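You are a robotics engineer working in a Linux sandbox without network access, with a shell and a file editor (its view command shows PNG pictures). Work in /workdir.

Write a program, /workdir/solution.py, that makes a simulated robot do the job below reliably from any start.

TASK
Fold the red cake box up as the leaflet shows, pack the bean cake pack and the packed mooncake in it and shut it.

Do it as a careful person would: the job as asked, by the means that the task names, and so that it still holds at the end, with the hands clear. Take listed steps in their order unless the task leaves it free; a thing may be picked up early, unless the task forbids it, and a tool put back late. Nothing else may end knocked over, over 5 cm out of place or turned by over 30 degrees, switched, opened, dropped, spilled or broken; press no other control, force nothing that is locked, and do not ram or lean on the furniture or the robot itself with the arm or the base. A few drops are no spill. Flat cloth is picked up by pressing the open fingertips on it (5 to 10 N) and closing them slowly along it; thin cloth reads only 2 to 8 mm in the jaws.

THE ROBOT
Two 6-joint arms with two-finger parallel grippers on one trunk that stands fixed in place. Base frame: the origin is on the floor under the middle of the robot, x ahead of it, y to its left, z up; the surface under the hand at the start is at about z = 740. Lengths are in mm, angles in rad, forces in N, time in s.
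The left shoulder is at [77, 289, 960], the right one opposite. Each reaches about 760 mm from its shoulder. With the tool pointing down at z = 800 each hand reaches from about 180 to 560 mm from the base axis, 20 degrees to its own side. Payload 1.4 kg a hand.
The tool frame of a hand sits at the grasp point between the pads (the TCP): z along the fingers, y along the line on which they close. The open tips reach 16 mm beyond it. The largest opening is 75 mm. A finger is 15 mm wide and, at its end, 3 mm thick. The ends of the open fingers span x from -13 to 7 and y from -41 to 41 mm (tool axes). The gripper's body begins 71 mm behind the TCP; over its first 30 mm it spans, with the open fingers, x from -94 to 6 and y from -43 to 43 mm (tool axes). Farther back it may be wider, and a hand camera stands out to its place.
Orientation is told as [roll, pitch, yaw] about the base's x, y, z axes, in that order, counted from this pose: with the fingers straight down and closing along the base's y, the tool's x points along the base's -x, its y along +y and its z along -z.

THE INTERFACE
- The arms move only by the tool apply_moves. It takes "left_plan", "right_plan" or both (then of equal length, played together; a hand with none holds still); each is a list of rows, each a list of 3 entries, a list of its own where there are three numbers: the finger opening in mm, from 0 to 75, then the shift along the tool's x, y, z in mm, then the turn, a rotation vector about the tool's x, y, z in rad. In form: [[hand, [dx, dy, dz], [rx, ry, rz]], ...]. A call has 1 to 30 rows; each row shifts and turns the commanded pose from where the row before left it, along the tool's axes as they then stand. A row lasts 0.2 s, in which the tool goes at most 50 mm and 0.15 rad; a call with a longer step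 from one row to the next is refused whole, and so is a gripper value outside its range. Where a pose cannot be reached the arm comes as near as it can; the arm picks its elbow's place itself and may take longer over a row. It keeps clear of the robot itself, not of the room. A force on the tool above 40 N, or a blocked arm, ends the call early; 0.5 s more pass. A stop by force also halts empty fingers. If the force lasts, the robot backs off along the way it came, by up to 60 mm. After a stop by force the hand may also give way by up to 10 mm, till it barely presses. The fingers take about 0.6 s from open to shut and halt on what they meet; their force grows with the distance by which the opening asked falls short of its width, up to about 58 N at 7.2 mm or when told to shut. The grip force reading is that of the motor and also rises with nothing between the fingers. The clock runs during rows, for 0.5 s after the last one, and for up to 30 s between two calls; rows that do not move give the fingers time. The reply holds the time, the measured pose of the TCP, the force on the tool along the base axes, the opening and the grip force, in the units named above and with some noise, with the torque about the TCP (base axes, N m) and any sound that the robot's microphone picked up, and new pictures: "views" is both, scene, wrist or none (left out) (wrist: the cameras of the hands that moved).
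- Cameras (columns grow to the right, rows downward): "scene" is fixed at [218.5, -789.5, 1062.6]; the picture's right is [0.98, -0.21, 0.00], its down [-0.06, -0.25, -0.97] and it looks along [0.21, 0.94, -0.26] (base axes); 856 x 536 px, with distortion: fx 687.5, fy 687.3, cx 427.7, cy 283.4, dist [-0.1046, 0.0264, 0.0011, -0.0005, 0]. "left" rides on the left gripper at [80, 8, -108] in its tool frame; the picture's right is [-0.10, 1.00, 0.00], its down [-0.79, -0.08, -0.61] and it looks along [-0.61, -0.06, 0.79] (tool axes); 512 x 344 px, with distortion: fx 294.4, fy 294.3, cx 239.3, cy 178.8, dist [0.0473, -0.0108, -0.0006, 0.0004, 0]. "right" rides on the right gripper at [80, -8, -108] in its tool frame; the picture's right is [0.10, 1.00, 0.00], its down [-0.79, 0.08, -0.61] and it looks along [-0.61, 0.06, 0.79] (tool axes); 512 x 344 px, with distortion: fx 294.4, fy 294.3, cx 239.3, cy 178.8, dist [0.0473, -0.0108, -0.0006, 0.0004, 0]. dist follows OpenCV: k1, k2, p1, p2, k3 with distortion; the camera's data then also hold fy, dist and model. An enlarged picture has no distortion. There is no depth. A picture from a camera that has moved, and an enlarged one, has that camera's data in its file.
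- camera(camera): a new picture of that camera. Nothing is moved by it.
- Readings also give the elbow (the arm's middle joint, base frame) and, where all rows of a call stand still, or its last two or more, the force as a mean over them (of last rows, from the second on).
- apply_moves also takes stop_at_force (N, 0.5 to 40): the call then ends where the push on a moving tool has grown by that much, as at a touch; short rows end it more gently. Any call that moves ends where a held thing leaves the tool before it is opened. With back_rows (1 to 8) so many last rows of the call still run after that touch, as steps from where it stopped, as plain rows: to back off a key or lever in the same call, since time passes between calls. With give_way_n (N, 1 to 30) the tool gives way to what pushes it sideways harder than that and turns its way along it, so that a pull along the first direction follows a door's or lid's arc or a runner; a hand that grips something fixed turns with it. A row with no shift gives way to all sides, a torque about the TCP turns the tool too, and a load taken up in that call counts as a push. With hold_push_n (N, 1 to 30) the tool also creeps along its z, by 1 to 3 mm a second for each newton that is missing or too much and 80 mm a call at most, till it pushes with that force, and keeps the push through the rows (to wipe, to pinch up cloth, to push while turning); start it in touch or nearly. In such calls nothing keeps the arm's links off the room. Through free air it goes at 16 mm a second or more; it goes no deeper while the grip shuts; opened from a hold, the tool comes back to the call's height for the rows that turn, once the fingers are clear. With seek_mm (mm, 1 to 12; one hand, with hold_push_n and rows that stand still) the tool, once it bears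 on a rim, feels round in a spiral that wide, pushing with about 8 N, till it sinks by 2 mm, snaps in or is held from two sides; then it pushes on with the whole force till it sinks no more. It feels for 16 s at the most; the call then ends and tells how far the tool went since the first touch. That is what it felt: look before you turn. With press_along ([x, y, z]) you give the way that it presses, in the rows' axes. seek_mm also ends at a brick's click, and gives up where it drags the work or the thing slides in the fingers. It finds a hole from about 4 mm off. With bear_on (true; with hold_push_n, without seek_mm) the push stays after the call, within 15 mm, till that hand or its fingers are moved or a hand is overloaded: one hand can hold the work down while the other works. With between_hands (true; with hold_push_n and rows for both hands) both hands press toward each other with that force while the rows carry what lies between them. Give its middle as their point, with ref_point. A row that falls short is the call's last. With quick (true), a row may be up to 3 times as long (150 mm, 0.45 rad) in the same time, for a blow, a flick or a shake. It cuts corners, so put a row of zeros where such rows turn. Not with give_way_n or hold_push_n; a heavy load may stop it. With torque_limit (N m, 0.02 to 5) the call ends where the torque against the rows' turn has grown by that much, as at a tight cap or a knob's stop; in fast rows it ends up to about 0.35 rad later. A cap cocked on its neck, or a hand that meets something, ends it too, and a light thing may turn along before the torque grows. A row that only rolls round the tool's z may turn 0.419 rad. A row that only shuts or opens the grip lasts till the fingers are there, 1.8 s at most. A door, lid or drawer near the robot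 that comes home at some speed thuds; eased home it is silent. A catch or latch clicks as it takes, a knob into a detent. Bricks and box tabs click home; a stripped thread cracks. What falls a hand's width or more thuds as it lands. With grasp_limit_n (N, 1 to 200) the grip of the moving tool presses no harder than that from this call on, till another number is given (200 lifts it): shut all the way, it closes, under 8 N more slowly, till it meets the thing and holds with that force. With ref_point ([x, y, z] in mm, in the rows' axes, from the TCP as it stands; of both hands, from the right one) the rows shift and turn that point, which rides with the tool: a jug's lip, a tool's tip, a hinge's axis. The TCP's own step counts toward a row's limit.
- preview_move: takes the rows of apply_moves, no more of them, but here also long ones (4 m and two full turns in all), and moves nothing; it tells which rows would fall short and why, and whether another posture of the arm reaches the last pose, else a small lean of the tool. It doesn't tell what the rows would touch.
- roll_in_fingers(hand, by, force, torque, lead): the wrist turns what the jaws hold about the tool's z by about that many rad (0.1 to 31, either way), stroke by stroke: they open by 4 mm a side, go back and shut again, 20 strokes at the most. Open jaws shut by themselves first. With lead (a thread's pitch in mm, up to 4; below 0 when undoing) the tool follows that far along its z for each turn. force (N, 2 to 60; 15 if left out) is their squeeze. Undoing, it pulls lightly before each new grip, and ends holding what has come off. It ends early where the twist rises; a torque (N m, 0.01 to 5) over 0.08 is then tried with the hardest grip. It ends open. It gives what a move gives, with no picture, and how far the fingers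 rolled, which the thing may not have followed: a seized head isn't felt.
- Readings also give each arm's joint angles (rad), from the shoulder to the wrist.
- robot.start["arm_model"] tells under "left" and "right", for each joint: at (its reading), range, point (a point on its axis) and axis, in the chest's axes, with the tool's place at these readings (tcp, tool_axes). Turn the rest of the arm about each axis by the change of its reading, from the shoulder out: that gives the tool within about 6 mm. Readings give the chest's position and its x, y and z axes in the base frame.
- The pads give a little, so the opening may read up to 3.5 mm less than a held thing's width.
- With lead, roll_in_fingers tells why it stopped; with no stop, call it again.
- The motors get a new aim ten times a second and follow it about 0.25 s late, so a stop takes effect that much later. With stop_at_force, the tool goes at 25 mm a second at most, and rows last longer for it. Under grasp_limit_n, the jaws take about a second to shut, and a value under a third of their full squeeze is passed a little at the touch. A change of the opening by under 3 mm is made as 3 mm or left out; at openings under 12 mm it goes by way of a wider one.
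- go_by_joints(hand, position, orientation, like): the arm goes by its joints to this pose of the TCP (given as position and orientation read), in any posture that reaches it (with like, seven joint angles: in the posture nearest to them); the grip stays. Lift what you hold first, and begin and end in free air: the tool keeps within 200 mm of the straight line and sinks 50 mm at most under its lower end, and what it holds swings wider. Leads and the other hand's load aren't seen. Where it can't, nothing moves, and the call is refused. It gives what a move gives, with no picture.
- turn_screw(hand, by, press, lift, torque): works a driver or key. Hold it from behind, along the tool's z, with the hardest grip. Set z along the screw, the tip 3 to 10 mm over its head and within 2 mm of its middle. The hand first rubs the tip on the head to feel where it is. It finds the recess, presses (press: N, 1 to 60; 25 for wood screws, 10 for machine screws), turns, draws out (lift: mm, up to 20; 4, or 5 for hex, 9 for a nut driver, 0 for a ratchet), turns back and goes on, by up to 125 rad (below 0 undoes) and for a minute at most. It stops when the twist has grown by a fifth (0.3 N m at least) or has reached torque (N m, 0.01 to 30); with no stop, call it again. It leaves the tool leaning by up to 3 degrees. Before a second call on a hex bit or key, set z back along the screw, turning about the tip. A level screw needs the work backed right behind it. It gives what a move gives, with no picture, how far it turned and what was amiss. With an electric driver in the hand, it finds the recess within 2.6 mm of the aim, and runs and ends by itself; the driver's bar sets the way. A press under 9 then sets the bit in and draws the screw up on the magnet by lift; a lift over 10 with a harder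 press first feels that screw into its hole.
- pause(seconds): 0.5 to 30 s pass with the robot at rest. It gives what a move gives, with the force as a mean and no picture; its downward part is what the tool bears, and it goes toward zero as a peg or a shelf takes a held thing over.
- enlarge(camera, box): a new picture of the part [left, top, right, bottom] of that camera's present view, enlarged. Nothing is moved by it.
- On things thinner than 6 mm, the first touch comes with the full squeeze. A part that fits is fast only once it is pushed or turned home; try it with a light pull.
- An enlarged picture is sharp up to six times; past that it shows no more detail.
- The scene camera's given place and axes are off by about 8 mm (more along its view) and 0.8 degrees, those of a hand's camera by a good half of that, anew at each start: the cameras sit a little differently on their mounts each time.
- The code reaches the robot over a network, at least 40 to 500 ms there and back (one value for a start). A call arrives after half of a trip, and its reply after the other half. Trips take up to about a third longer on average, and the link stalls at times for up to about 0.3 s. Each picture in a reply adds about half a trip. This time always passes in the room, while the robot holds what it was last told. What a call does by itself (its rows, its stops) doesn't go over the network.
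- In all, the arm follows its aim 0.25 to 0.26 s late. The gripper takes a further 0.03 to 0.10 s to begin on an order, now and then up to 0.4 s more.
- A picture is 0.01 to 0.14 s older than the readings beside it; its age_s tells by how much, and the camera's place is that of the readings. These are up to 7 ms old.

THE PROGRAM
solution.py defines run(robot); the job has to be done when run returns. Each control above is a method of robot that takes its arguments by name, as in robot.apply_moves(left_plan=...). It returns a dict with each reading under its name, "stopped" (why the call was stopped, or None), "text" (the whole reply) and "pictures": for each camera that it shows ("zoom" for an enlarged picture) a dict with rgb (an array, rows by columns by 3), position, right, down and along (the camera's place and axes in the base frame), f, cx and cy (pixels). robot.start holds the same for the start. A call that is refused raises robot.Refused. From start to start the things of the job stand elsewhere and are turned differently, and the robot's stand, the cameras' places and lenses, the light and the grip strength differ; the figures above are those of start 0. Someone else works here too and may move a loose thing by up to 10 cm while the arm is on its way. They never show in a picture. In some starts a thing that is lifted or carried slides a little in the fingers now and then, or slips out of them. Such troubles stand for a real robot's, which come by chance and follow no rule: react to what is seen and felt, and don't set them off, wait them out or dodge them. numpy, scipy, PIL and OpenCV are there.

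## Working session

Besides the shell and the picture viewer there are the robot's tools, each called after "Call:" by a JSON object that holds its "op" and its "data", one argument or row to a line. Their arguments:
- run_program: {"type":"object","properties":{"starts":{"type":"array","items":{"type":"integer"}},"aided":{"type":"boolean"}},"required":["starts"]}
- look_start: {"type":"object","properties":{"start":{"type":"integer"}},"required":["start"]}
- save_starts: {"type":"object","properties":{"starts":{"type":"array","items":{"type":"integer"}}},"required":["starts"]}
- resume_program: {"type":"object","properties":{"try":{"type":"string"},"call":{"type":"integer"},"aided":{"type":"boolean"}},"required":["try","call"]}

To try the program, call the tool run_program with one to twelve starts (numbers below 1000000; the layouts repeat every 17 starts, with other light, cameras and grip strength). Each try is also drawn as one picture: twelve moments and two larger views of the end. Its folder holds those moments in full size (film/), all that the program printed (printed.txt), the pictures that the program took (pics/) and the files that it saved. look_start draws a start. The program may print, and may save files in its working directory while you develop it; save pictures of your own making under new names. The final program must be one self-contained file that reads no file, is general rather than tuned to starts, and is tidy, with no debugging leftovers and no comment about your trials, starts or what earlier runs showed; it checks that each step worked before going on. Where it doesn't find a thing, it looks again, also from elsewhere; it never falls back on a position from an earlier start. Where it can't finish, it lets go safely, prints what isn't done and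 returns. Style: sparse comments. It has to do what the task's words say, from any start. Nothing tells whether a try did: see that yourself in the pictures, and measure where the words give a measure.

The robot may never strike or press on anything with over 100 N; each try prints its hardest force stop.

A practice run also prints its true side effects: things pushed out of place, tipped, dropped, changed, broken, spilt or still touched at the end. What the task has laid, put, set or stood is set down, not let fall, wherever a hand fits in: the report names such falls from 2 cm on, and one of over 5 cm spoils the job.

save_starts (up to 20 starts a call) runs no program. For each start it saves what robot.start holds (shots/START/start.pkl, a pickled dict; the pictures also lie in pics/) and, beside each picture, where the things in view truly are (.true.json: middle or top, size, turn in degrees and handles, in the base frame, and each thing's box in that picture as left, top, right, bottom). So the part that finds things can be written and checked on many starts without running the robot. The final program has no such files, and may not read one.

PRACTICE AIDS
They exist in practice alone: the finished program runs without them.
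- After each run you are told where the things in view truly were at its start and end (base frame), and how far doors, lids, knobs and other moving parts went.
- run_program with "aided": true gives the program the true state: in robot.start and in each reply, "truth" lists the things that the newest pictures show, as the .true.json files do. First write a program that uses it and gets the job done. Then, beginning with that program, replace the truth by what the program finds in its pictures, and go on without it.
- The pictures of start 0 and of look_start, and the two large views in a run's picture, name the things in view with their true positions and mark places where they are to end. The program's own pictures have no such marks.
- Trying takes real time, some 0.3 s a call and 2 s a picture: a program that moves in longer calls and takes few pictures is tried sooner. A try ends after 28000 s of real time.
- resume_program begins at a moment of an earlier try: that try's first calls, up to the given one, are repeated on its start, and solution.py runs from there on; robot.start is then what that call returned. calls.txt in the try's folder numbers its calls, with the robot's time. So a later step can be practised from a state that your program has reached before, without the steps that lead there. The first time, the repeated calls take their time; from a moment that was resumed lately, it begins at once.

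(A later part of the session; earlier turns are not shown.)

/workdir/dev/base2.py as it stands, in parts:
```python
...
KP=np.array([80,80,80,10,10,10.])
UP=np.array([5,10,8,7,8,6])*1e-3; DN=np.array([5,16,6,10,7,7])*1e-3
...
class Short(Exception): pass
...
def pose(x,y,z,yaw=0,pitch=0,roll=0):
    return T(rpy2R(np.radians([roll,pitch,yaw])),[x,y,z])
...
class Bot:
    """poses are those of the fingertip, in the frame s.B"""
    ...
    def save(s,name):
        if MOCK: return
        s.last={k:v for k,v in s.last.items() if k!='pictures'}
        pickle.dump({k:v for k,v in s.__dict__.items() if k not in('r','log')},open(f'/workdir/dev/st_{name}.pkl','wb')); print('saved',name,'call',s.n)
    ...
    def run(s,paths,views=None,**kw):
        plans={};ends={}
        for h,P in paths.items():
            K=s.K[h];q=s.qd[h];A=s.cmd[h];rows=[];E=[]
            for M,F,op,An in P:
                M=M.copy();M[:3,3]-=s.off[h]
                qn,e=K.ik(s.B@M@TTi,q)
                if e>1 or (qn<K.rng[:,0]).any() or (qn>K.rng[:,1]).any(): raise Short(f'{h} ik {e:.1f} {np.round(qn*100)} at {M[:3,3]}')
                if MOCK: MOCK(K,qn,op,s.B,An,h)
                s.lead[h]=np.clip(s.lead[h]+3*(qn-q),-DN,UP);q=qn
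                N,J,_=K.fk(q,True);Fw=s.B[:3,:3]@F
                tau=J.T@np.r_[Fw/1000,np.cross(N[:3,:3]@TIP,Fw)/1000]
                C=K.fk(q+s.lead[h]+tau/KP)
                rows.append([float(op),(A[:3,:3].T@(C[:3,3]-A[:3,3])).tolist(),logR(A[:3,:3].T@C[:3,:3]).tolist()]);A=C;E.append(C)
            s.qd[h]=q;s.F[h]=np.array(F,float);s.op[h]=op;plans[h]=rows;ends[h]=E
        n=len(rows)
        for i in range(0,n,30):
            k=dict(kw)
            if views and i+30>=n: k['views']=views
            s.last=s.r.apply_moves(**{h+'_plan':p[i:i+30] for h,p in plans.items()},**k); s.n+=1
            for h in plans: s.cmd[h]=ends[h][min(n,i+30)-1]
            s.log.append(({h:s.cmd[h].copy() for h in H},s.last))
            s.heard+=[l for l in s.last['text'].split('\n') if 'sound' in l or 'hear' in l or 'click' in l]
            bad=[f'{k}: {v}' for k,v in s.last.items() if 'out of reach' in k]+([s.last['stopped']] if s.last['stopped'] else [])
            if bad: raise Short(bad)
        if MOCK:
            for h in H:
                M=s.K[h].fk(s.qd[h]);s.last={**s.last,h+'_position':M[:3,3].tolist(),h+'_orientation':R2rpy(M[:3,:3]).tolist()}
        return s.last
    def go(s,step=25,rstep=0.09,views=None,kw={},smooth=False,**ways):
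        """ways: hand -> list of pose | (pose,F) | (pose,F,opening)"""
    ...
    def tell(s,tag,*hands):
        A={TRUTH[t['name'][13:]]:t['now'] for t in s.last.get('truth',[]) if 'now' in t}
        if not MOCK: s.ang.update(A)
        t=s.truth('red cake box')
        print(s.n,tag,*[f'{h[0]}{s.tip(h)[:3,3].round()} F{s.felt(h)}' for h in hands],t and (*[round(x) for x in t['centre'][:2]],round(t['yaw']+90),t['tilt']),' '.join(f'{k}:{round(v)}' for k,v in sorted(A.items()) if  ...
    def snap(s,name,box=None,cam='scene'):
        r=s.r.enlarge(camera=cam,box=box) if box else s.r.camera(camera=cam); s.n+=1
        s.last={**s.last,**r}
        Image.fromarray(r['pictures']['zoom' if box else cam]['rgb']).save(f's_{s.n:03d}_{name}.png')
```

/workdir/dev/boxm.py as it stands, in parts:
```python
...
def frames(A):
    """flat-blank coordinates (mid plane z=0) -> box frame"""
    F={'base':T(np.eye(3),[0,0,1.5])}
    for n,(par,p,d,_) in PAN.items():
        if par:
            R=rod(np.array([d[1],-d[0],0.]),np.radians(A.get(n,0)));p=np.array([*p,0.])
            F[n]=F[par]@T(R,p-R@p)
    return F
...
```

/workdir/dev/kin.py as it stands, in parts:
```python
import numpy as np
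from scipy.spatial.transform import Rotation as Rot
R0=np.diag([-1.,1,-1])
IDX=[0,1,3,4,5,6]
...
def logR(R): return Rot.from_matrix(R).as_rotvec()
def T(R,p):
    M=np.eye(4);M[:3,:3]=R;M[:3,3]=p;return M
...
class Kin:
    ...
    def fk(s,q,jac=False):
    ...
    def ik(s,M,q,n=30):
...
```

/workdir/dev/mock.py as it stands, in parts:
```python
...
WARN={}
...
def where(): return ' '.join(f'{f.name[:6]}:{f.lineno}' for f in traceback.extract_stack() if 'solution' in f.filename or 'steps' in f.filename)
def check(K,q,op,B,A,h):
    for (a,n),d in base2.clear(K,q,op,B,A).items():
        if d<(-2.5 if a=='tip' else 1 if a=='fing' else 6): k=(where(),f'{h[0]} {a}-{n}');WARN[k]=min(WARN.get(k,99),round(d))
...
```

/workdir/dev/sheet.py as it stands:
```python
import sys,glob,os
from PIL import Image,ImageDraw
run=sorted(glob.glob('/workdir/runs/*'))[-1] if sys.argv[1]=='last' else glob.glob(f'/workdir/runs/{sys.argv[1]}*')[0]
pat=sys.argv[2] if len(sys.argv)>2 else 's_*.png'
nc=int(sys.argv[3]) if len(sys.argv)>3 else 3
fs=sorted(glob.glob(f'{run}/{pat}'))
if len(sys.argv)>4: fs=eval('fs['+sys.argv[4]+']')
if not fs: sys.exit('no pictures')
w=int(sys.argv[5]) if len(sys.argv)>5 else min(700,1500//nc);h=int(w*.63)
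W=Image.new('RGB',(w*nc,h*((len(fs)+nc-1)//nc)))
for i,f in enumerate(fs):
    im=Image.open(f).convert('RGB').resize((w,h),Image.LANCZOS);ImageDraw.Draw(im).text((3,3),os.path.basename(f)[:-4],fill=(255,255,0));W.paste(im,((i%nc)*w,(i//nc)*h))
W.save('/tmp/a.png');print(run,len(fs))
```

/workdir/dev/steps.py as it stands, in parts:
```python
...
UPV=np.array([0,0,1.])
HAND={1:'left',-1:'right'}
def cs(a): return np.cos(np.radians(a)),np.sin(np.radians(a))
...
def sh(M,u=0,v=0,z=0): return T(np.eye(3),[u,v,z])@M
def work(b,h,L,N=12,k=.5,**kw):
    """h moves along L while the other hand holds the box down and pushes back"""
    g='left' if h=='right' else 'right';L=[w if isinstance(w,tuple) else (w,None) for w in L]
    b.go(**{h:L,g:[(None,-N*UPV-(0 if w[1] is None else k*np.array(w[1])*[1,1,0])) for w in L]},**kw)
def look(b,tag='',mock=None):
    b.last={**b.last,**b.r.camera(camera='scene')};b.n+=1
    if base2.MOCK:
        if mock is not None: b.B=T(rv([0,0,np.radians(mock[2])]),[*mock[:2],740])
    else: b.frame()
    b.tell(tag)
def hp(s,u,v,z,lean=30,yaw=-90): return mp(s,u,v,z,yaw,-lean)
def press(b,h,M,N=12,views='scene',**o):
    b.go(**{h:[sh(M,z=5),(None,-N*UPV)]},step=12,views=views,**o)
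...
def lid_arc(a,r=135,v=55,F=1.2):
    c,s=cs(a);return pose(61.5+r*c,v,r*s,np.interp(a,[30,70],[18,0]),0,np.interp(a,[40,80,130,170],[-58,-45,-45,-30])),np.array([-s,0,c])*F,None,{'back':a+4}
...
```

```bash
cd /workdir; cat >> dev/steps.py <<'E'
def front_wall(b,v=55):
    M=hp(-1,12,55,0,33);a0=b.ang['front']
    def arc(a,F=2.5):
        c,s=cs(a);k=np.interp(a,[70,100],[20,0]);r=np.interp(a,[70,100],[68,52]);F*=a>a0+5
        return pose(-61.5-r*c-5*s,v,max(r*s-k,6)+1.5-4*min(c,0),-90,-25),np.array([s,0,c])*F,0,{'front':max(a,a0)}
    P=arc(a0)[0]
    b.go(left=[pose(0,190,120,-45,-15,-15),sh(P,-15,0,70)],right=sh(M,z=70));press(b,'right',M,14,left=[sh(P,-15),sh(P,-10)])
    work(b,'left',[arc(a) for a in np.arange(a0,91,10)],N=14,step=8);b.tell(90,'left')
    work(b,'left',[arc(a,3.5) for a in np.arange(100,131,10)],step=8);b.tell(130,'left')
    work(b,'left',[arc(a,5) for a in(138,145)],step=8);b.tell(145,'left')
    work(b,'left',[arc(a,0) for a in(130,110,90,78)]+[arc(66,0)[0],pose(-95,v,100,-90,-25)],step=12);b.tell('rest','left')
    b.go(right=[sh(M,z=6),sh(M,z=100)])
def back_wall(b):
    H2=lambda z:pose(0,-150,z,0,0,25)
    a0=b.ang['back']-12;b.ang['lwing']=50
    hold=lambda w:w[:1]+(None,None,{'back':max(w[3]['back'],a0+12)})
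    rr=lambda a:np.interp(a,[30,60,90,110,140],[95,115,125,125,90])
    b.go(right=[hp(-1,0,150,110),H2(100)],left=[pose(0,190,130,-45,-15,-15),pose(100,200,130,10,0,-40)])
    b.go(right=[H2(50),H2(6),(None,[0,0,-12])],left=[hold(lid_arc(a0,rr(a0),v)) for v in(170,100,55)],views='scene')
    b.go(left=[lid_arc(a,rr(a)) for a in np.arange(a0+12,121,10)],step=12);b.tell(120,'left')
    b.go(left=[lid_arc(130,rr(130),F=2),lid_arc(140,90,F=4),lid_arc(145,90,F=4)],step=12);b.tell(145,'left')
    b.go(left=[lid_arc(a,90,F=0)[:3]+({'back':max(78,a+4)},) for a in np.arange(135,64,-10)]+[lid_arc(65,90,170)[0]],step=15);b.ang['lwing']=26;b.tell('rest','left')
    b.go(right=[H2(6),H2(100)])
def ear(b,s,f,emax=145):
    """s: +1 left, -1 right; f: +1 back, -1 front"""
    h=HAND[s];n=h[0]+('be' if f>0 else 'fe');w='back' if f>0 else 'front';a=b.ang.get(w,78)
    def arc(e,d=5,F=0,r=45,dz=0):
        p=pt({w:a,n:e},n,f*(61.5+30),s*(85+r),-d);nn=frames({w:a,n:e})[n][:3,2]
        t=np.interp(e,[60,130],[0,1]);o=(s*(60+15*t),25-5*t,-s*(30+2*t)) if f>0 else (-90*s,-35,0)
        return pose(*(p+dz*UPV),*o),nn*F,0,{n:max(e,0)}
    b.go(**{h:[arc(0,20,r=90,dz=60),arc(0,20,r=90),arc(0,18)]},views='scene')
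    b.go(**{h:[arc(e,F=1.2) for e in range(0,91,15)]},step=10);b.tell(n+' 90',h)
    b.go(**{h:[arc(e,F=1.5) for e in range(105,emax,15)]+[arc(emax,F=2.5)]},step=10);b.tell(n,h)
    b.go(**{h:[arc(e) for e in range(130,69,-15)]+[arc(70,25)[0],arc(70,40,dz=70)[0]]},step=15);b.tell('rest',h)
E
cat > solution.py <<'E'
import sys; sys.path.insert(0,'/workdir/dev')
from steps import *
def run(robot):
    b=Bot(robot,'b4')
    front_wall(b); look(b,'front'); b.save('b5')
    back_wall(b); look(b,'back'); b.save('b6')
    M=hp(-1,0,30,0)
    b.go(right=[hp(-1,0,150,110),sh(M,z=90)],left=pose(60,220,110,60,25,-30));press(b,'right',M)
    ear(b,1,1); b.go(left=[pose(0,170,130,0,0,-20),pose(-80,180,110,-90,-35)]); ear(b,1,-1); look(b,'ears'); b.snap('ears'); b.save('b7')
E
python3 dev/mock.py 1 b4
```

```text
!! run:5 front_:78 work:12 | l fing-front -1
!! run:5 front_:79 work:12 | l fing-front 0
!! run:5 front_:81 work:12 | l fing-front -1
!! run:6 back_w:89 | l fing-lwing -1, l fing-lid -1, l body-lwing 5
!! run:6 back_w:90 | l fing-lid -1, l fing-lwing -1, l body-lwing 1
!! run:6 back_w:92 | l fing-lid -1, l fing-lwing -1, l body-lwing -1
!! run:9 ear:101 | l fing-lbe 0
!! run:9 ear:102 | l fing-lbe 0, l fing-lfe 0
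calls 25 time 81
```

Call:
{"op": "resume_program", "data": {
  "try": "041_start1",
  "call": 28,
  "aided": true
}}

```text
start 1: the program crashed; ended at 114 s after 12 calls; force stops 0; side effects: gift right roll is still touched; gift right inner is still touched; gift back is still touched; gift lid is still touched; gift flap is still touched; gift left dust is still touched; picture: runs/042_start1/film.png
truly, at the start (base frame, mm): red cake box middle [379.0, 122.0, 741.0], turned -80.0 degrees; bean cake pack middle [292.0, -196.0, 750.0], turned 46.0 degrees; red cake box inside top [383.0, 123.0, 743.0], turned -80.0 degrees; packed mooncake middle [425.0, -250.0, 751.0], turned -151.0 degrees; red cake box left outer wall middle [359.0, 243.0, 741.0], turned to 0.0 degrees (shut 90.0, open 0.0); red cake box front wall middle [286.0, 106.0, 741.0], turned to 0.0 degrees (shut 90.0, open 0.0); red cake box left front ear middle [268.0, 217.0, 741.0], turned to -0.0 degrees (shut 90.0, open 0.0); red cake box left wall top middle [353.0, 280.0, 741.0], turned to 0.0 degrees (shut 90.0, open 0.0); red cake box back wall middle [474.0, 138.0, 741.0], turned to -0.0 degrees (shut 90.0, open 0.0); red cake box left back ear middle [453.0, 249.0, 741.0], turned to 0.0 degrees (shut 90.0, open 0.0); red cake box left inner wall middle [347.0, 316.0, 741.0], turned to 0.0 degrees (shut 90.0, open 0.0); red cake box right outer wall middle [400.0, 1.0, 741.0], turned to 0.0 degrees (shut 90.0, open 0.0); red cake box right front ear middle [305.0, -5.0, 741.0], turned to -0.0 degrees (shut 90.0, open 0.0); red cake box right back ear middle [491.0, 27.0, 741.0], turned to 0.0 degrees (shut 90.0, open 0.0); red cake box right wall top middle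 [406.0, -36.0, 741.0], turned to 0.0 degrees (shut 90.0, open 0.0); red cake box left lid wing middle [550.0, 255.0, 741.0], turned to 0.0 degrees (shut 90.0, open 0.0)
truly, at the end (base frame, mm): red cake box middle [322.0, 110.0, 745.0], turned -74.0 degrees; bean cake pack middle [292.0, -196.0, 750.0], turned 46.0 degrees; red cake box inside top [325.0, 111.0, 746.0], turned -74.0 degrees; packed mooncake middle [425.0, -250.0, 751.0], turned -151.0 degrees; red cake box right wall top middle [365.0, -44.0, 741.0], turned to -0.2 degrees (shut 90.0, open 0.0); red cake box right inner wall middle [375.0, -79.0, 742.0], turned to 1.2 degrees (shut 90.0, open 0.0); red cake box right outer wall middle [355.0, -8.0, 741.0], turned to 2.1 degrees (shut 90.0, open 0.0); red cake box left back ear middle [368.0, 239.0, 776.0], turned to 0.6 degrees (shut 90.0, open 0.0); red cake box left lid wing middle [419.0, 217.0, 865.0], turned to 81.7 degrees (shut 90.0, open 0.0); red cake box back wall middle [399.0, 131.0, 773.0], turned to 56.0 degrees (shut 90.0, open 0.0); red cake box right front ear middle [282.0, -20.0, 771.0], turned to -1.1 degrees (shut 90.0, open 0.0); red cake box right back ear middle [429.0, 23.0, 768.0], turned to 0.3 degrees (shut 90.0, open 0.0); red cake box lid middle [458.0, 145.0, 844.0], turned to -9.6 degrees (shut 90.0, open 0.0); red cake box left outer wall middle [288.0, 228.0, 749.0], turned to -0.3 degrees (shut 90.0, open 0.0); red cake box left wall top middle [278.0, 263.0, 750.0], turned to 0.1 degrees (shut 90.0, open 0.0); red cake box tuck flap middle [519.0, 160.0, 910.0], turned to 0.0 degrees (shut 90.0, open 0.0)
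truly, parts that move: red cake box left outer wall turns from 90 (shut) to 0 (open) degrees: 0 at the start, -0.3 to 0.4 on the way, -0.3 at the end; red cake box front wall turns from 90 (shut) to 0 (open) degrees: 0 at the start, 0 to 136.3 on the way, 69.3 at the end; red cake box left front ear turns from 90 (shut) to 0 (open) degrees: -0 at the start, -2.9 to -0 on the way, -1.2 at the end; red cake box left wall top turns from 90 (shut) to 0 (open) degrees: 0 at the start, 0 to 0.1 on the way, 0.1 at the end; red cake box back wall turns from 90 (shut) to 0 (open) degrees: -0 at the start, -0 to 62.3 on the way, 56 at the end; red cake box left back ear turns from 90 (shut) to 0 (open) degrees: 0 at the start, -0.1 to 1.4 on the way, 0.6 at the end; red cake box left inner wall turns from 90 (shut) to 0 (open) degrees: 0 at the start, 0 to 0 on the way, -0 at the end; red cake box right outer wall turns from 90 (shut) to 0 (open) degrees: 0 at the start, 0 to 2.1 on the way, 2.1 at the end
31 90 l[-77.  58.  50.] F[ 2.8 -0.1  1.4] (381, 115, -3, 0) back:23 front:79 lid:-8
32 130 l[-32.  58.  43.] F[ 2.8 -0.5 -0.5] (384, 116, -5, 0) back:23 front:122 lid:-8
33 145 l[-22.  58.  35.] F[ 3.  -0.2 -1.8] (384, 116, -5, 0) back:23 front:136 lfe:-3 lid:-8
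34 rest l[-97.  53. 100.] F[-0.5  2.1  5.6] (384, 116, -5, 0) back:23 front:69 lid:-8
36 front (385, 116, -5, 0) back:23 front:69 lid:-8
saved b5 call 36
39 120 l[ 37.  69. 114.] F[-4.4 -3.2 -2.6] (328, 105, 14, 20) back:43 lid:-14 lwing:48 rin:6 rout:2 rtop:12
40 145 l[11. 86. 50.] F[ -4.2 -11.8 -14.3] (322, 110, 16, 2) back:56 lid:-10 lwing:82 rout:2
Traceback (most recent call last):
  File "solution.py", line 6, in run
    back_wall(b); look(b,'back'); b.save('b6')
    ~~~~~~~~~^^^
  File "/workdir/dev/steps.py", line 92, in back_wall
    b.go(left=[lid_arc(a,90,F=0)[:3]+({'back':max(78,a+4)},) for a in np.arange(135,64,-10)]+[lid_arc(65,90,170)[0]],step=15);b.ang['lwing']=26;b.tell('rest','left')
    ~~~~^^^^^^^^^^^^^^^^^^^^^^^^^^^^^^^^^^^^^^^^^^^^^^^^^^^^^^^^^^^^^^^^^^^^^^^^^^^^^^^^^^^^^^^^^^^^^^^^^^^^^^^^^^^^^^^^^^^^^
  File "/workdir/dev/base2.py", line 88, in go
    return s.run(paths,views,**kw)
           ~~~~~^^^^^^^^^^^^^^^^^^
  File "/workdir/dev/base2.py", line 46, in run
    if e>1 or (qn<K.rng[:,0]).any() or (qn>K.rng[:,1]).any(): raise Short(f'{h} ik {e:.1f} {np.round(qn*100)} at {M[:3,3]}')
                                                              ^^^^^^^^^^^^^^^^^^^^^^^^^^^^^^^^^^^^^^^^^^^^^^^^^^^^^^^^^^^^^^
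base2.Short: left ik 0.0 [-23. 129.  62. 155.  74. -42.] at [ 99.5 170.   81.6]
```

View /workdir/runs/042_start1/film.png

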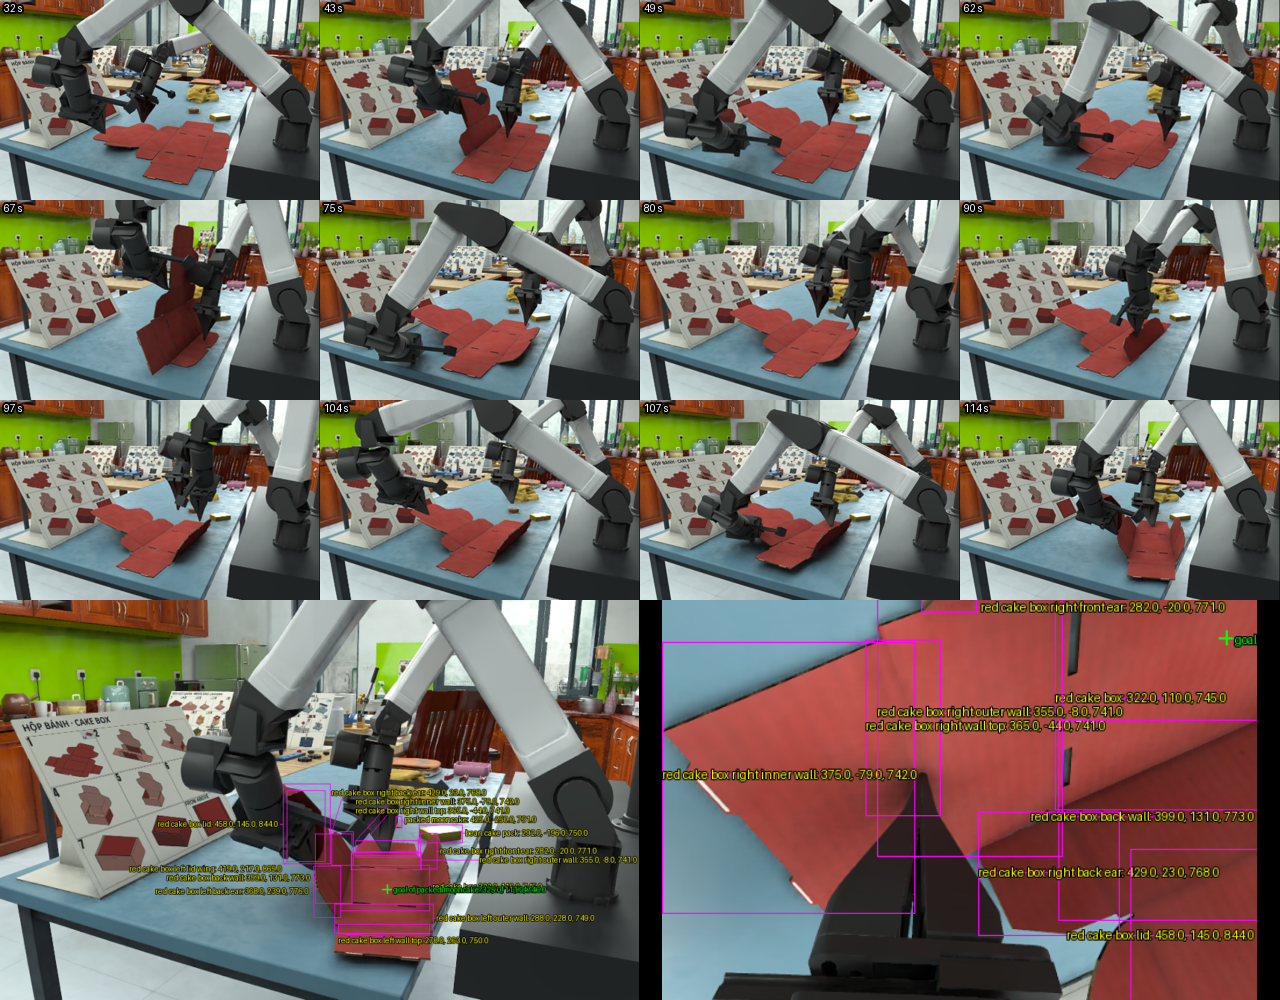

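```bash
cd /workdir; python3 - <<'E'
s=open('dev/steps.py').read()
i=s.index('def back_wall');j=s.index('def ear(')
s=s[:i]+'''def back_wall(b):
    M=pose(-22,-118,0,0,0,48);a0=b.ang['back']
    def arc(a,F=1.1,v=None,r=168):
        c,s=cs(a);v=v or np.interp(a,[80,105],[58,35])
        return pose(61.5+r*c,v,r*s,np.interp(a,[20,75],[35,0]),0,np.interp(a,[50,90],[-58,-45])),np.array([-s,0,c])*F,None,{'back':min(max(a+4,a0),140)}
    b.go(right=[hp(-1,0,150,110),sh(M,z=90)],left=[pose(0,190,130,-45,-15,-15),pose(100,200,130,20,0,-40)])
    b.go(right=sh(M,z=30),left=[arc(a0-10,0,v)for v in(170,140)]);press(b,'right',M,left=[arc(a0-10,0,v) for v in(100,58)])
    work(b,'left',[arc(a) for a in np.arange(a0,81,10)],step=15);b.tell(80,'left')
    work(b,'left',[arc(a) for a in np.arange(90,121,10)],step=15);b.tell(120,'left')
    work(b,'left',[arc(130),arc(140,1.5),arc(150,2)],step=15);b.tell(150,'left')
    b.go(left=[arc(a,0)[:3]+({'back':max(75,a+4)},) for a in np.arange(135,60,-10)]+[arc(62,0,170)[0]],step=20);b.tell('rest','left')
    b.go(right=[sh(M,z=6),sh(M,0,-30,100)])
'''+s[j:]
open('dev/steps.py','w').write(s)
E
cat > solution.py <<'E'
import sys; sys.path.insert(0,'/workdir/dev')
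from steps import *
def run(robot):
    b=Bot(robot,'b5')
    back_wall(b); look(b,'back'); b.save('b6')
    M=hp(-1,0,30,0)
    b.go(right=[hp(-1,0,150,110),sh(M,z=90)],left=pose(60,220,110,60,25,-30));press(b,'right',M)
    ear(b,1,1); b.go(left=[pose(0,170,130,0,0,-20),pose(-80,180,110,-90,-35)]); ear(b,1,-1); look(b,'ears'); b.snap('ears'); b.save('b7')
E
python3 dev/mock.py 1 b5
```

```text
FAIL ['base2.py:88', 'base2.py:46'] Short('left ik 0.0 [-13. 125.  46. 156.  64. -15.] at [136.4 114.  150.3]')
!! run:5 back_w:89 press:21 | l fing-lwing -1, l fing-lid -1, l body-lwing -1
!! run:5 back_w:90 work:12 | l fing-lid -1, l fing-lwing -1, l body-lwing 2, l fing-tuck -1
!! run:5 back_w:91 work:12 | l fing-lid -1, l fing-tuck -1, l fing-lwing -1
!! run:5 back_w:92 work:12 | l fing-lid -1, l fing-tuck -1, l fing-lwing -1
!! run:5 back_w:93 | l fing-lid -1, l fing-tuck -1, l fing-lwing -1
calls 6 time 18
```

```bash
cd /workdir; python3 - <<'E'
import sys,pickle; sys.path.insert(0,'dev')
from kin import *
np.set_printoptions(precision=3,suppress=True,linewidth=200)
s=pickle.load(open('shots/1/start.pkl','rb'));K=Kin(s,'left');print(K.rng.T,K.q0,s['arm_model']['left']['range'][2])
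for q3 in np.arange(-1.2,2.2,.3):
    q=K.q0.copy();q[2]=q3;M,J,P=K.fk(q,True);a=J[3:,1];d=P[3]-P[1];print(round(q3,2),round(np.linalg.norm(d-a*(a@d))),end='; ')
E
```

```text
[[-2.583 -1.536  0.035 -1.536  0.035 -2.059]
 [ 3.019  2.059  3.054  1.536  3.107  2.059]] [0.356 0.34  1.534 1.262 1.566 0.352] [0.0, 0.0]
-1.2 388; -0.9 435; -0.6 471; -0.3 498; 0.0 513; 0.3 516; 0.6 508; 0.9 488; 1.2 458; 1.5 417; 1.8 367; 2.1 309; 
```

```bash
cd /workdir; cat >> dev/kin.py <<'E'
TIP=np.array([-1.,0,16])
def soft_ik(K,M,q,lo,hi):
    """fingertip to M's place; the orientation gives way where a joint would pass lo or hi"""
    q=np.clip(q,lo,hi)
    for _ in range(40):
        N,J,_p=K.fk(q,True);r=N[:3,:3]@TIP
        J=np.vstack([J[:3]+np.cross(J[3:].T,r).T,30*J[3:]])
        e=np.r_[M[:3,3]-N[:3,3]-r,30*logR(M[:3,:3]@N[:3,:3].T)]
        free=np.ones(6,bool);d=np.zeros(6)
        while free.any():
            A=J[:,free];d[free]=np.linalg.solve(A.T@A+np.eye(free.sum()),A.T@(e-J[:,~free]@d[~free]))
            d*=min(1,.3/max(np.abs(d).max(),1e-9));out=free&((q+d<lo)|(q+d>hi))
            if not out.any(): break
            d[out]=(np.clip(q+d,lo,hi)-q)[out];free&=~out
        q=q+d
        if np.abs(d).max()<2e-5: break
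    return q,np.linalg.norm(e[:3]),np.degrees(np.linalg.norm(e[3:])/30)
E
python3 - <<'E'
s=open('/workdir/dev/base2.py').read()
a=s.index("                qn,e=K.ik(s.B@M@TTi,q)");z=s.index("                C=K.fk(")
s=s[:a]+'''                Fw=s.B[:3,:3]@F;N,J,_=K.fk(q,True);sp=J.T@np.r_[Fw,np.cross(N[:3,:3]@TIP,Fw)]/1000/KP
                lo=K.rng[:,0]+.05-np.minimum(sp,0);hi=K.rng[:,1]-.05-np.maximum(sp,0);lo[2]+=.45
                qn,e,dev=soft_ik(K,s.B@M,q,lo,hi)
                if e>2 or dev>30: raise Short(f'{h} ik {e:.1f} {dev:.0f} {np.round(qn*100)} at {M[:3,3]}')
                if MOCK: MOCK(K,qn,op,s.B,An,h,dev)
                s.lead[h]=np.clip(s.lead[h]+3*(qn-q),-DN,UP);q=qn
                N,J,_=K.fk(q,True)
                tau=J.T@np.r_[Fw/1000,np.cross(N[:3,:3]@TIP,Fw)/1000]
'''+s[z:]
open('/workdir/dev/base2.py','w').write(s)
s=open('/workdir/dev/mock.py').read()
s=s.replace("def check(K,q,op,B,A,h):\n","def check(K,q,op,B,A,h,dev=0):\n    if dev>3: k=(where(),f'{h[0]} lean');WARN[k]=max(WARN.get(k,0),round(dev))\n")
open('/workdir/dev/mock.py','w').write(s)
E
python3 dev/mock.py 1 b5
```

```text
FAIL ['base2.py:90', 'base2.py:48'] Short('left ik 2.5 4 [-12. 119.  53. 149.  70. -10.] at [136.4 114.  150.3]')
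!! run:5 back_w:89 press:21 | l fing-lwing -1, l fing-lid -1, l body-lwing -1
!! run:5 back_w:90 work:12 | l fing-lid -1, l fing-lwing -1, l body-lwing 2, l fing-tuck -1
!! run:5 back_w:91 work:12 | l fing-lid -1, l fing-tuck -1, l fing-lwing -1
!! run:5 back_w:92 work:12 | l fing-lid -1, l fing-tuck -1, l fing-lwing -1
!! run:5 back_w:93 | l fing-lid -1, l fing-tuck -1, l fing-lwing -1
calls 6 time 18
```

```bash
cd /workdir; python3 - <<'E'
s=open('/workdir/dev/kin.py').read()
a=s.index("        free=np.ones(6,bool)");z=s.index("        q=q+d\n        if np.abs(d).max()<2e-5")
s=s[:a]+'''        d=np.linalg.solve(J.T@J+np.eye(6),J.T@e)
        if (q+d<lo).any() or (q+d>hi).any(): d=lsq_linear(np.vstack([J,np.eye(6)]),np.r_[e,np.zeros(6)],(lo-q,hi-q),method='bvls').x
        d*=min(1,.3/max(np.abs(d).max(),1e-9))
'''+s[z:]
s=s.replace("import numpy as np\n","import numpy as np\nfrom scipy.optimize import lsq_linear\n",1)
open('/workdir/dev/kin.py','w').write(s)
E
python3 dev/mock.py 1 b5
```

```text
!! run:5 back_w:89 press:21 | l fing-lwing -1, l fing-lid -1, l body-lwing -1
!! run:5 back_w:90 work:12 | l fing-lid -1, l fing-lwing -1, l body-lwing 2, l fing-tuck -1
!! run:5 back_w:91 work:12 | l fing-lid -1, l fing-tuck -1, l fing-lwing -1
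!! run:5 back_w:92 work:12 | l fing-lid -1, l fing-tuck -1, l fing-lwing -1
!! run:5 back_w:93 | l fing-lid -1, l fing-tuck -1, l fing-lwing -1, l lean 6
!! run:8 ear:102 | l fing-lbe -1, l fing-lfe -1
!! run:8 ear:103 | l fing-lbe -1, l fing-lfe -1
calls 20 time 62
```

Call:
{"op": "resume_program", "data": {
  "try": "042_start1",
  "call": 36,
  "aided": true
}}

```text
start 1: the program crashed; ended at 115 s after 5 calls; force stops 1, the hardest at 40 N; side effects: gift left front ear is still touched; gift flap is still touched; picture: runs/043_start1/film.png
truly, at the start (base frame, mm): red cake box middle [379.0, 122.0, 741.0], turned -80.0 degrees; bean cake pack middle [292.0, -196.0, 750.0], turned 46.0 degrees; red cake box inside top [383.0, 123.0, 743.0], turned -80.0 degrees; packed mooncake middle [425.0, -250.0, 751.0], turned -151.0 degrees; red cake box left outer wall middle [359.0, 243.0, 741.0], turned to 0.0 degrees (shut 90.0, open 0.0); red cake box front wall middle [286.0, 106.0, 741.0], turned to 0.0 degrees (shut 90.0, open 0.0); red cake box left front ear middle [268.0, 217.0, 741.0], turned to -0.0 degrees (shut 90.0, open 0.0); red cake box left wall top middle [353.0, 280.0, 741.0], turned to 0.0 degrees (shut 90.0, open 0.0); red cake box back wall middle [474.0, 138.0, 741.0], turned to -0.0 degrees (shut 90.0, open 0.0); red cake box left back ear middle [453.0, 249.0, 741.0], turned to 0.0 degrees (shut 90.0, open 0.0); red cake box left inner wall middle [347.0, 316.0, 741.0], turned to 0.0 degrees (shut 90.0, open 0.0); red cake box right outer wall middle [400.0, 1.0, 741.0], turned to 0.0 degrees (shut 90.0, open 0.0); red cake box right front ear middle [305.0, -5.0, 741.0], turned to -0.0 degrees (shut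 90.0, open 0.0); red cake box right back ear middle [491.0, 27.0, 741.0], turned to 0.0 degrees (shut 90.0, open 0.0); red cake box right wall top middle [406.0, -36.0, 741.0], turned to 0.0 degrees (shut 90.0, open 0.0); red cake box left lid wing middle [550.0, 255.0, 741.0], turned to 0.0 degrees (shut 90.0, open 0.0)
truly, at the end (base frame, mm): red cake box middle [285.0, 110.0, 742.0], turned -67.0 degrees; bean cake pack middle [292.0, -196.0, 750.0], turned 46.0 degrees; red cake box inside top [289.0, 112.0, 743.0], turned -67.0 degrees; red cake box right outer wall middle [334.0, -2.0, 742.0], turned to 0.0 degrees (shut 90.0, open 0.0); red cake box right wall top middle [349.0, -37.0, 742.0], turned to 0.9 degrees (shut 90.0, open 0.0); red cake box tuck flap middle [405.0, 162.0, 949.0], turned to 0.2 degrees (shut 90.0, open 0.0); red cake box right inner wall middle [363.0, -70.0, 743.0], turned to 0.0 degrees (shut 90.0, open 0.0); red cake box right back ear middle [396.0, 35.0, 773.0], turned to -1.3 degrees (shut 90.0, open 0.0); red cake box lid middle [378.0, 150.0, 864.0], turned to -2.8 degrees (shut 90.0, open 0.0); red cake box right front ear middle [263.0, -22.0, 772.0], turned to -1.1 degrees (shut 90.0, open 0.0); red cake box left lid wing middle [328.0, 237.0, 868.0], turned to 28.3 degrees (shut 90.0, open 0.0); red cake box right lid wing middle [418.0, 56.0, 864.0], turned to 0.0 degrees (shut 90.0, open 0.0); red cake box back wall middle [351.0, 138.0, 775.0], turned to 73.3 degrees (shut 90.0, open 0.0); red cake box front wall middle [218.0, 81.0, 773.0], turned to 69.6 degrees (shut 90.0, open 0.0); red cake box left back ear middle [305.0, 241.0, 773.0], turned to 1.3 degrees (shut 90.0, open 0.0); red cake box left outer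 wall middle [237.0, 223.0, 742.0], turned to 0.2 degrees (shut 90.0, open 0.0)
truly, parts that move: red cake box left outer wall turns from 90 (shut) to 0 (open) degrees: 0 at the start, 0 to 0.2 on the way, 0.2 at the end; red cake box front wall turns from 90 (shut) to 0 (open) degrees: 0 at the start, 0 to 136.3 on the way, 69.6 at the end; red cake box left front ear turns from 90 (shut) to 0 (open) degrees: -0 at the start, -2.9 to -0 on the way, -1.2 at the end; red cake box left wall top turns from 90 (shut) to 0 (open) degrees: 0 at the start, 0 to 0.1 on the way, 0.1 at the end; red cake box back wall turns from 90 (shut) to 0 (open) degrees: -0 at the start, -0 to 77.5 on the way, 73.3 at the end; red cake box left back ear turns from 90 (shut) to 0 (open) degrees: 0 at the start, 0 to 1.4 on the way, 1.3 at the end; red cake box left inner wall turns from 90 (shut) to 0 (open) degrees: 0 at the start, 0 to 0 on the way, -0 at the end; red cake box right outer wall turns from 90 (shut) to 0 (open) degrees: 0 at the start, 0 to 2 on the way, 0 at the end
40 80 l[113.  63. 153.] F[-1.9 -1.1  0.7] (393, 114, -8, 2) back:78 front:69 lwing:29 rout:2
Traceback (most recent call last):
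  File "solution.py", line 5, in run
    back_wall(b); look(b,'back'); b.save('b6')
    ~~~~~~~~~^^^
  File "/workdir/dev/steps.py", line 91, in back_wall
    work(b,'left',[arc(a) for a in np.arange(90,121,10)],step=15);b.tell(120,'left')
    ~~~~^^^^^^^^^^^^^^^^^^^^^^^^^^^^^^^^^^^^^^^^^^^^^^^^^^^^^^^^^
  File "/workdir/dev/steps.py", line 12, in work
    b.go(**{h:L,g:[(None,-N*UPV-(0 if w[1] is None else k*np.array(w[1])*[1,1,0])) for w in L]},**kw)
    ~~~~^^^^^^^^^^^^^^^^^^^^^^^^^^^^^^^^^^^^^^^^^^^^^^^^^^^^^^^^^^^^^^^^^^^^^^^^^^^^^^^^^^^^^^^^^^^^^
  File "/workdir/dev/base2.py", line 90, in go
    return s.run(paths,views,**kw)
           ~~~~~^^^^^^^^^^^^^^^^^^
  File "/workdir/dev/base2.py", line 65, in run
    if bad: raise Short(bad)
            ^^^^^^^^^^^^^^^^
base2.Short: ['stopped in row 10 (right hand): the force on the tool passed its limit at 40 N (the readings are from after the stop); the commanded pose is now the measured one']
```

```bash
cd /workdir; ls runs/043_start1/film; tail -5 runs/043_start1/calls.txt | cut -c1-400; python3 dev/sheet.py last 'film/*' 3 '-6:' 520
```

```text
00_74s.png
01_80s.png
02_80s.png
03_87s.png
04_95s.png
05_98s.png
06_98s.png
07_104s.png
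08_109s.png
09_115s.png
10_115s.png
11_115s.png
37 103.7 s apply_moves
38 106.2 s apply_moves
39 108.8 s apply_moves
40 112.1 s apply_moves
41 114.7 s apply_moves
/workdir/runs/043_start1 6
```

View /tmp/a.png

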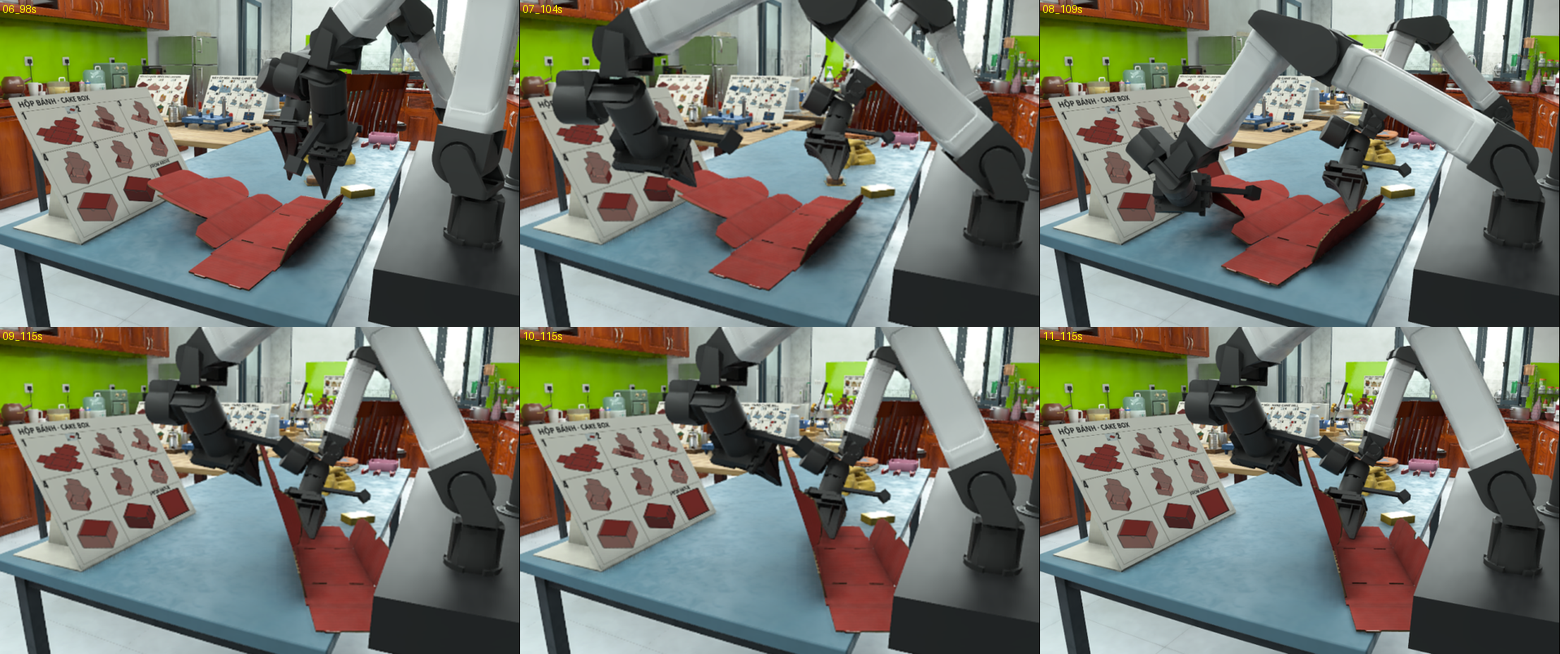

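```bash
cd /workdir; cat > solution.py <<'E'
import sys; sys.path.insert(0,'/workdir/dev')
from steps import *
def run(robot):
    b=Bot(robot,'b5')
    M=pose(-22,-118,0,0,0,48);a0=b.ang['back']
    def arc(a,F=1.1,v=None,r=168):
        c,s=cs(a);v=v or np.interp(a,[80,105],[58,35])
        return pose(61.5+r*c,v,r*s,np.interp(a,[20,75],[35,0]),0,np.interp(a,[50,90],[-58,-45])),np.array([-s,0,c])*F,None,{'back':min(max(a+4,a0),140)}
    b.go(right=[hp(-1,0,150,110),sh(M,z=90)],left=[pose(0,190,130,-45,-15,-15),pose(100,200,130,20,0,-40)])
    b.go(right=sh(M,z=30),left=[arc(a0-10,0,v)for v in(170,140)]);press(b,'right',M,left=[arc(a0-10,0,v) for v in(100,58)])
    b.tell('p','right');print(b.last['right_force'],b.last['right_opening'],b.last['right_joint angles'])
    work(b,'left',[arc(a) for a in np.arange(a0,81,10)],step=15);b.tell(80,'left','right');print(b.last['right_force']);b.snap('r',cam='right');b.snap('s')
    try:
        for a in range(85,121,5):
            work(b,'left',[arc(a)],step=15);b.tell(a,'left','right');print(b.last['right_force'],b.last['right_opening'])
    except Short as e: print(b.last['text'][:900])
    b.snap('r',cam='right');b.snap('s')
E
python3 dev/mock.py 1 b5 2>&1 | tail -1
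```

```text
calls 12 time 20
```

Call:
{"op": "resume_program", "data": {
  "try": "042_start1",
  "call": 36,
  "aided": true
}}

```text
start 1: the program ran to its end; ended at 122 s after 16 calls; force stops 0; side effects: gift lid is still touched; gift right side is still touched; picture: runs/044_start1/film.png
truly, at the start (base frame, mm): red cake box middle [379.0, 122.0, 741.0], turned -80.0 degrees; bean cake pack middle [292.0, -196.0, 750.0], turned 46.0 degrees; red cake box inside top [383.0, 123.0, 743.0], turned -80.0 degrees; packed mooncake middle [425.0, -250.0, 751.0], turned -151.0 degrees; red cake box left outer wall middle [359.0, 243.0, 741.0], turned to 0.0 degrees (shut 90.0, open 0.0); red cake box front wall middle [286.0, 106.0, 741.0], turned to 0.0 degrees (shut 90.0, open 0.0); red cake box left front ear middle [268.0, 217.0, 741.0], turned to -0.0 degrees (shut 90.0, open 0.0); red cake box left wall top middle [353.0, 280.0, 741.0], turned to 0.0 degrees (shut 90.0, open 0.0); red cake box back wall middle [474.0, 138.0, 741.0], turned to -0.0 degrees (shut 90.0, open 0.0); red cake box left back ear middle [453.0, 249.0, 741.0], turned to 0.0 degrees (shut 90.0, open 0.0); red cake box left inner wall middle [347.0, 316.0, 741.0], turned to 0.0 degrees (shut 90.0, open 0.0); red cake box right outer wall middle [400.0, 1.0, 741.0], turned to 0.0 degrees (shut 90.0, open 0.0); red cake box right front ear middle [305.0, -5.0, 741.0], turned to -0.0 degrees (shut 90.0, open 0.0); red cake box right back ear middle [491.0, 27.0, 741.0], turned to 0.0 degrees (shut 90.0, open 0.0); red cake box right wall top middle [406.0, -36.0, 741.0], turned to 0.0 degrees (shut 90.0, open 0.0); red cake box left lid wing middle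 [550.0, 255.0, 741.0], turned to 0.0 degrees (shut 90.0, open 0.0)
truly, at the end (base frame, mm): red cake box middle [392.0, 113.0, 742.0], turned -98.0 degrees; bean cake pack middle [292.0, -196.0, 750.0], turned 46.0 degrees; red cake box inside top [396.0, 113.0, 743.0], turned -98.0 degrees; packed mooncake middle [425.0, -250.0, 751.0], turned -151.0 degrees; red cake box right outer wall middle [375.0, -8.0, 741.0], turned to -0.0 degrees (shut 90.0, open 0.0); red cake box right wall top middle [370.0, -45.0, 742.0], turned to 0.9 degrees (shut 90.0, open 0.0); red cake box right front ear middle [304.0, 12.0, 772.0], turned to -1.1 degrees (shut 90.0, open 0.0); red cake box right back ear middle [419.0, -4.0, 768.0], turned to -1.3 degrees (shut 90.0, open 0.0); red cake box tuck flap middle [321.0, 123.0, 915.0], turned to -0.0 degrees (shut 90.0, open 0.0); red cake box right inner wall middle [365.0, -82.0, 742.0], turned to 0.0 degrees (shut 90.0, open 0.0); red cake box lid middle [376.0, 115.0, 843.0], turned to 1.5 degrees (shut 90.0, open 0.0); red cake box left lid wing middle [380.0, 215.0, 836.0], turned to 28.6 degrees (shut 90.0, open 0.0); red cake box right lid wing middle [362.0, 14.0, 844.0], turned to 0.1 degrees (shut 90.0, open 0.0); red cake box front wall middle [319.0, 123.0, 773.0], turned to 69.0 degrees (shut 90.0, open 0.0); red cake box left front ear middle [334.0, 235.0, 772.0], turned to -1.2 degrees (shut 90.0, open 0.0); red cake box back wall middle [433.0, 108.0, 769.0], turned to 126.5 degrees (shut 90.0, open 0.0)
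truly, parts that move: red cake box left outer wall turns from 90 (shut) to 0 (open) degrees: 0 at the start, 0 to 0 on the way, -0 at the end; red cake box front wall turns from 90 (shut) to 0 (open) degrees: 0 at the start, 0 to 69.3 on the way, 69 at the end; red cake box left front ear turns from 90 (shut) to 0 (open) degrees: -0 at the start, -1.2 to -0 on the way, -1.2 at the end; red cake box left wall top turns from 90 (shut) to 0 (open) degrees: 0 at the start, 0 to 0.1 on the way, 0.1 at the end; red cake box back wall turns from 90 (shut) to 0 (open) degrees: -0 at the start, -0 to 126.5 on the way, 126.5 at the end; red cake box left back ear turns from 90 (shut) to 0 (open) degrees: 0 at the start, 0 to 1.3 on the way, 1.3 at the end; red cake box left inner wall turns from 90 (shut) to 0 (open) degrees: 0 at the start, 0 to 0 on the way, -0 at the end; red cake box right outer wall turns from 90 (shut) to 0 (open) degrees: 0 at the start, 0 to 2.1 on the way, -0 at the end
39 p r[ -21. -118.    9.] F[  0.5   0.7 -13. ] (390, 115, -7, 1) back:18 front:69 lid:-8 lwing:57
[-1.3, -0.6, 15.0] 0.0 [0.459, 0.754, 0.0, 2.112, -0.251, 0.874, 0.749]
40 80 l[114.  63. 153.] F[-2.  -0.9  0.8] r[ -21. -118.    9.] F[  1.1   1.2 -13.7] (392, 114, -8, 2) back:77 front:69 lwing:29 rout:2
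[-0.3, -1.2, 15.1]
43 85 l[ 78.  64. 158.] F[-1.5 -2.8 -0.1] r[ -21. -118.    9.] F[  1.    1.7 -14.1] (392, 114, -8, 2) back:90 front:69 lwing:29 rout:2
[-0.8, -0.7, 15.3] 0.0
44 90 l[ 66.  64. 159.] F[-1.3 -4.3 -0.5] r[ -21. -118.    9.] F[  1.    1.6 -14.2] (392, 114, -8, 3) back:95 front:69 lwing:29 rout:2
[-0.8, -2.0, 17.2] 0.0
45 95 l[ 52.  62. 161.] F[-1.6 -5.5 -1.6] r[ -21. -118.    9.] F[  1.    1.9 -14.6] (392, 114, -8, 3) back:100 front:69 lwing:29 rout:2
[-2.3, -2.8, 16.2] 0.0
46 100 l[ 39.  61. 160.] F[-1.5 -7.4 -3.3] r[ -21. -118.   10.] F[  1.    2.1 -14.9] (392, 113, -8, 4) back:106 front:69 lwing:29 rout:2 rtop:2
[-0.5, -3.0, 17.0] 0.0
47 105 l[ 16.  39. 156.] F[-0.4 -1.2  0.8] r[ -21. -118.    9.] F[  0.9   1.8 -14.5] (392, 113, -8, 0) back:112 front:69 lwing:29
[-0.3, -0.2, 14.1] 0.0
48 110 l[  2.  39. 152.] F[-0.4 -0.8  0.8] r[ -21. -118.    9.] F[  0.9   1.8 -14.5] (392, 113, -8, 0) back:117 front:69 lwing:29
[-1.0, -1.8, 15.0] 0.0
49 115 l[-13.  39. 147.] F[-0.3 -0.2  1.2] r[ -21. -118.    9.] F[  0.9   1.8 -14.5] (392, 113, -8, 0) back:122 front:69 lwing:29
[-0.8, -1.7, 15.4] 0.0
50 120 l[-25.  39. 141.] F[-0.1 -0.7  0.2] r[ -21. -118.    9.] F[  1.    1.7 -14.4] (392, 113, -8, 0) back:126 front:69 lwing:29
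[-0.5, -2.3, 16.4] 0.0
```

```bash
cd /workdir; python3 - <<'E'
s=open('dev/steps.py').read()
i=s.index('def back_wall');j=s.index('def ear(')
s=s[:i]+'''def back_wall(b):
    M=pose(-15,-125,0,0,0,38);a0=b.ang['back']
    def arc(a,F=1.1,v=60,r=162):
        c,s=cs(a)
        return pose(61.5+r*c,v,r*s,np.interp(a,[20,75],[35,0]),0,np.interp(a,[50,90],[-58,-45])),np.array([-s,0,c])*F,None,{'back':min(max(a+4,a0),140)}
    b.go(right=[hp(-1,0,150,110),sh(M,z=90)],left=[pose(0,190,130,-45,-15,-15),pose(100,200,130,20,0,-40)])
    b.go(right=sh(M,z=30),left=arc(a0-12,0,170));press(b,'right',M,9);b.go(left=[arc(a0-12,0,v) for v in(100,60)])
    work(b,'left',[arc(a) for a in np.arange(a0,81,10)],N=9,step=15);b.tell(80,'left')
    work(b,'left',[arc(a) for a in np.arange(90,121,10)],N=9,step=15);b.tell(120,'left')
    work(b,'left',[arc(130),arc(138,1.5),arc(144,2)],N=9,step=15);b.tell(144,'left')
    b.go(left=[arc(a,0)[:3]+({'back':max(75,a+4)},) for a in np.arange(135,50,-10)]+[arc(55,0,170)[0]],step=20);b.tell('rest','left')
    b.go(right=[sh(M,z=6),sh(M,0,-30,100)])
'''+s[j:]
open('dev/steps.py','w').write(s)
E
cat > solution.py <<'E'
import sys; sys.path.insert(0,'/workdir/dev')
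from steps import *
def run(robot):
    b=Bot(robot,'b5')
    back_wall(b); look(b,'back'); b.save('b6')
    M=hp(-1,0,30,0)
    b.go(right=[hp(-1,0,150,110),sh(M,z=90)],left=pose(60,220,110,60,25,-30));press(b,'right',M)
    ear(b,1,1); b.go(left=[pose(0,170,130,0,0,-20),pose(-80,180,110,-90,-35)]); ear(b,1,-1); look(b,'ears'); b.snap('ears'); b.save('b7')
E
python3 dev/mock.py 1 b5 2>&1 | grep -v "fing-l"
```

```text
calls 21 time 63
```

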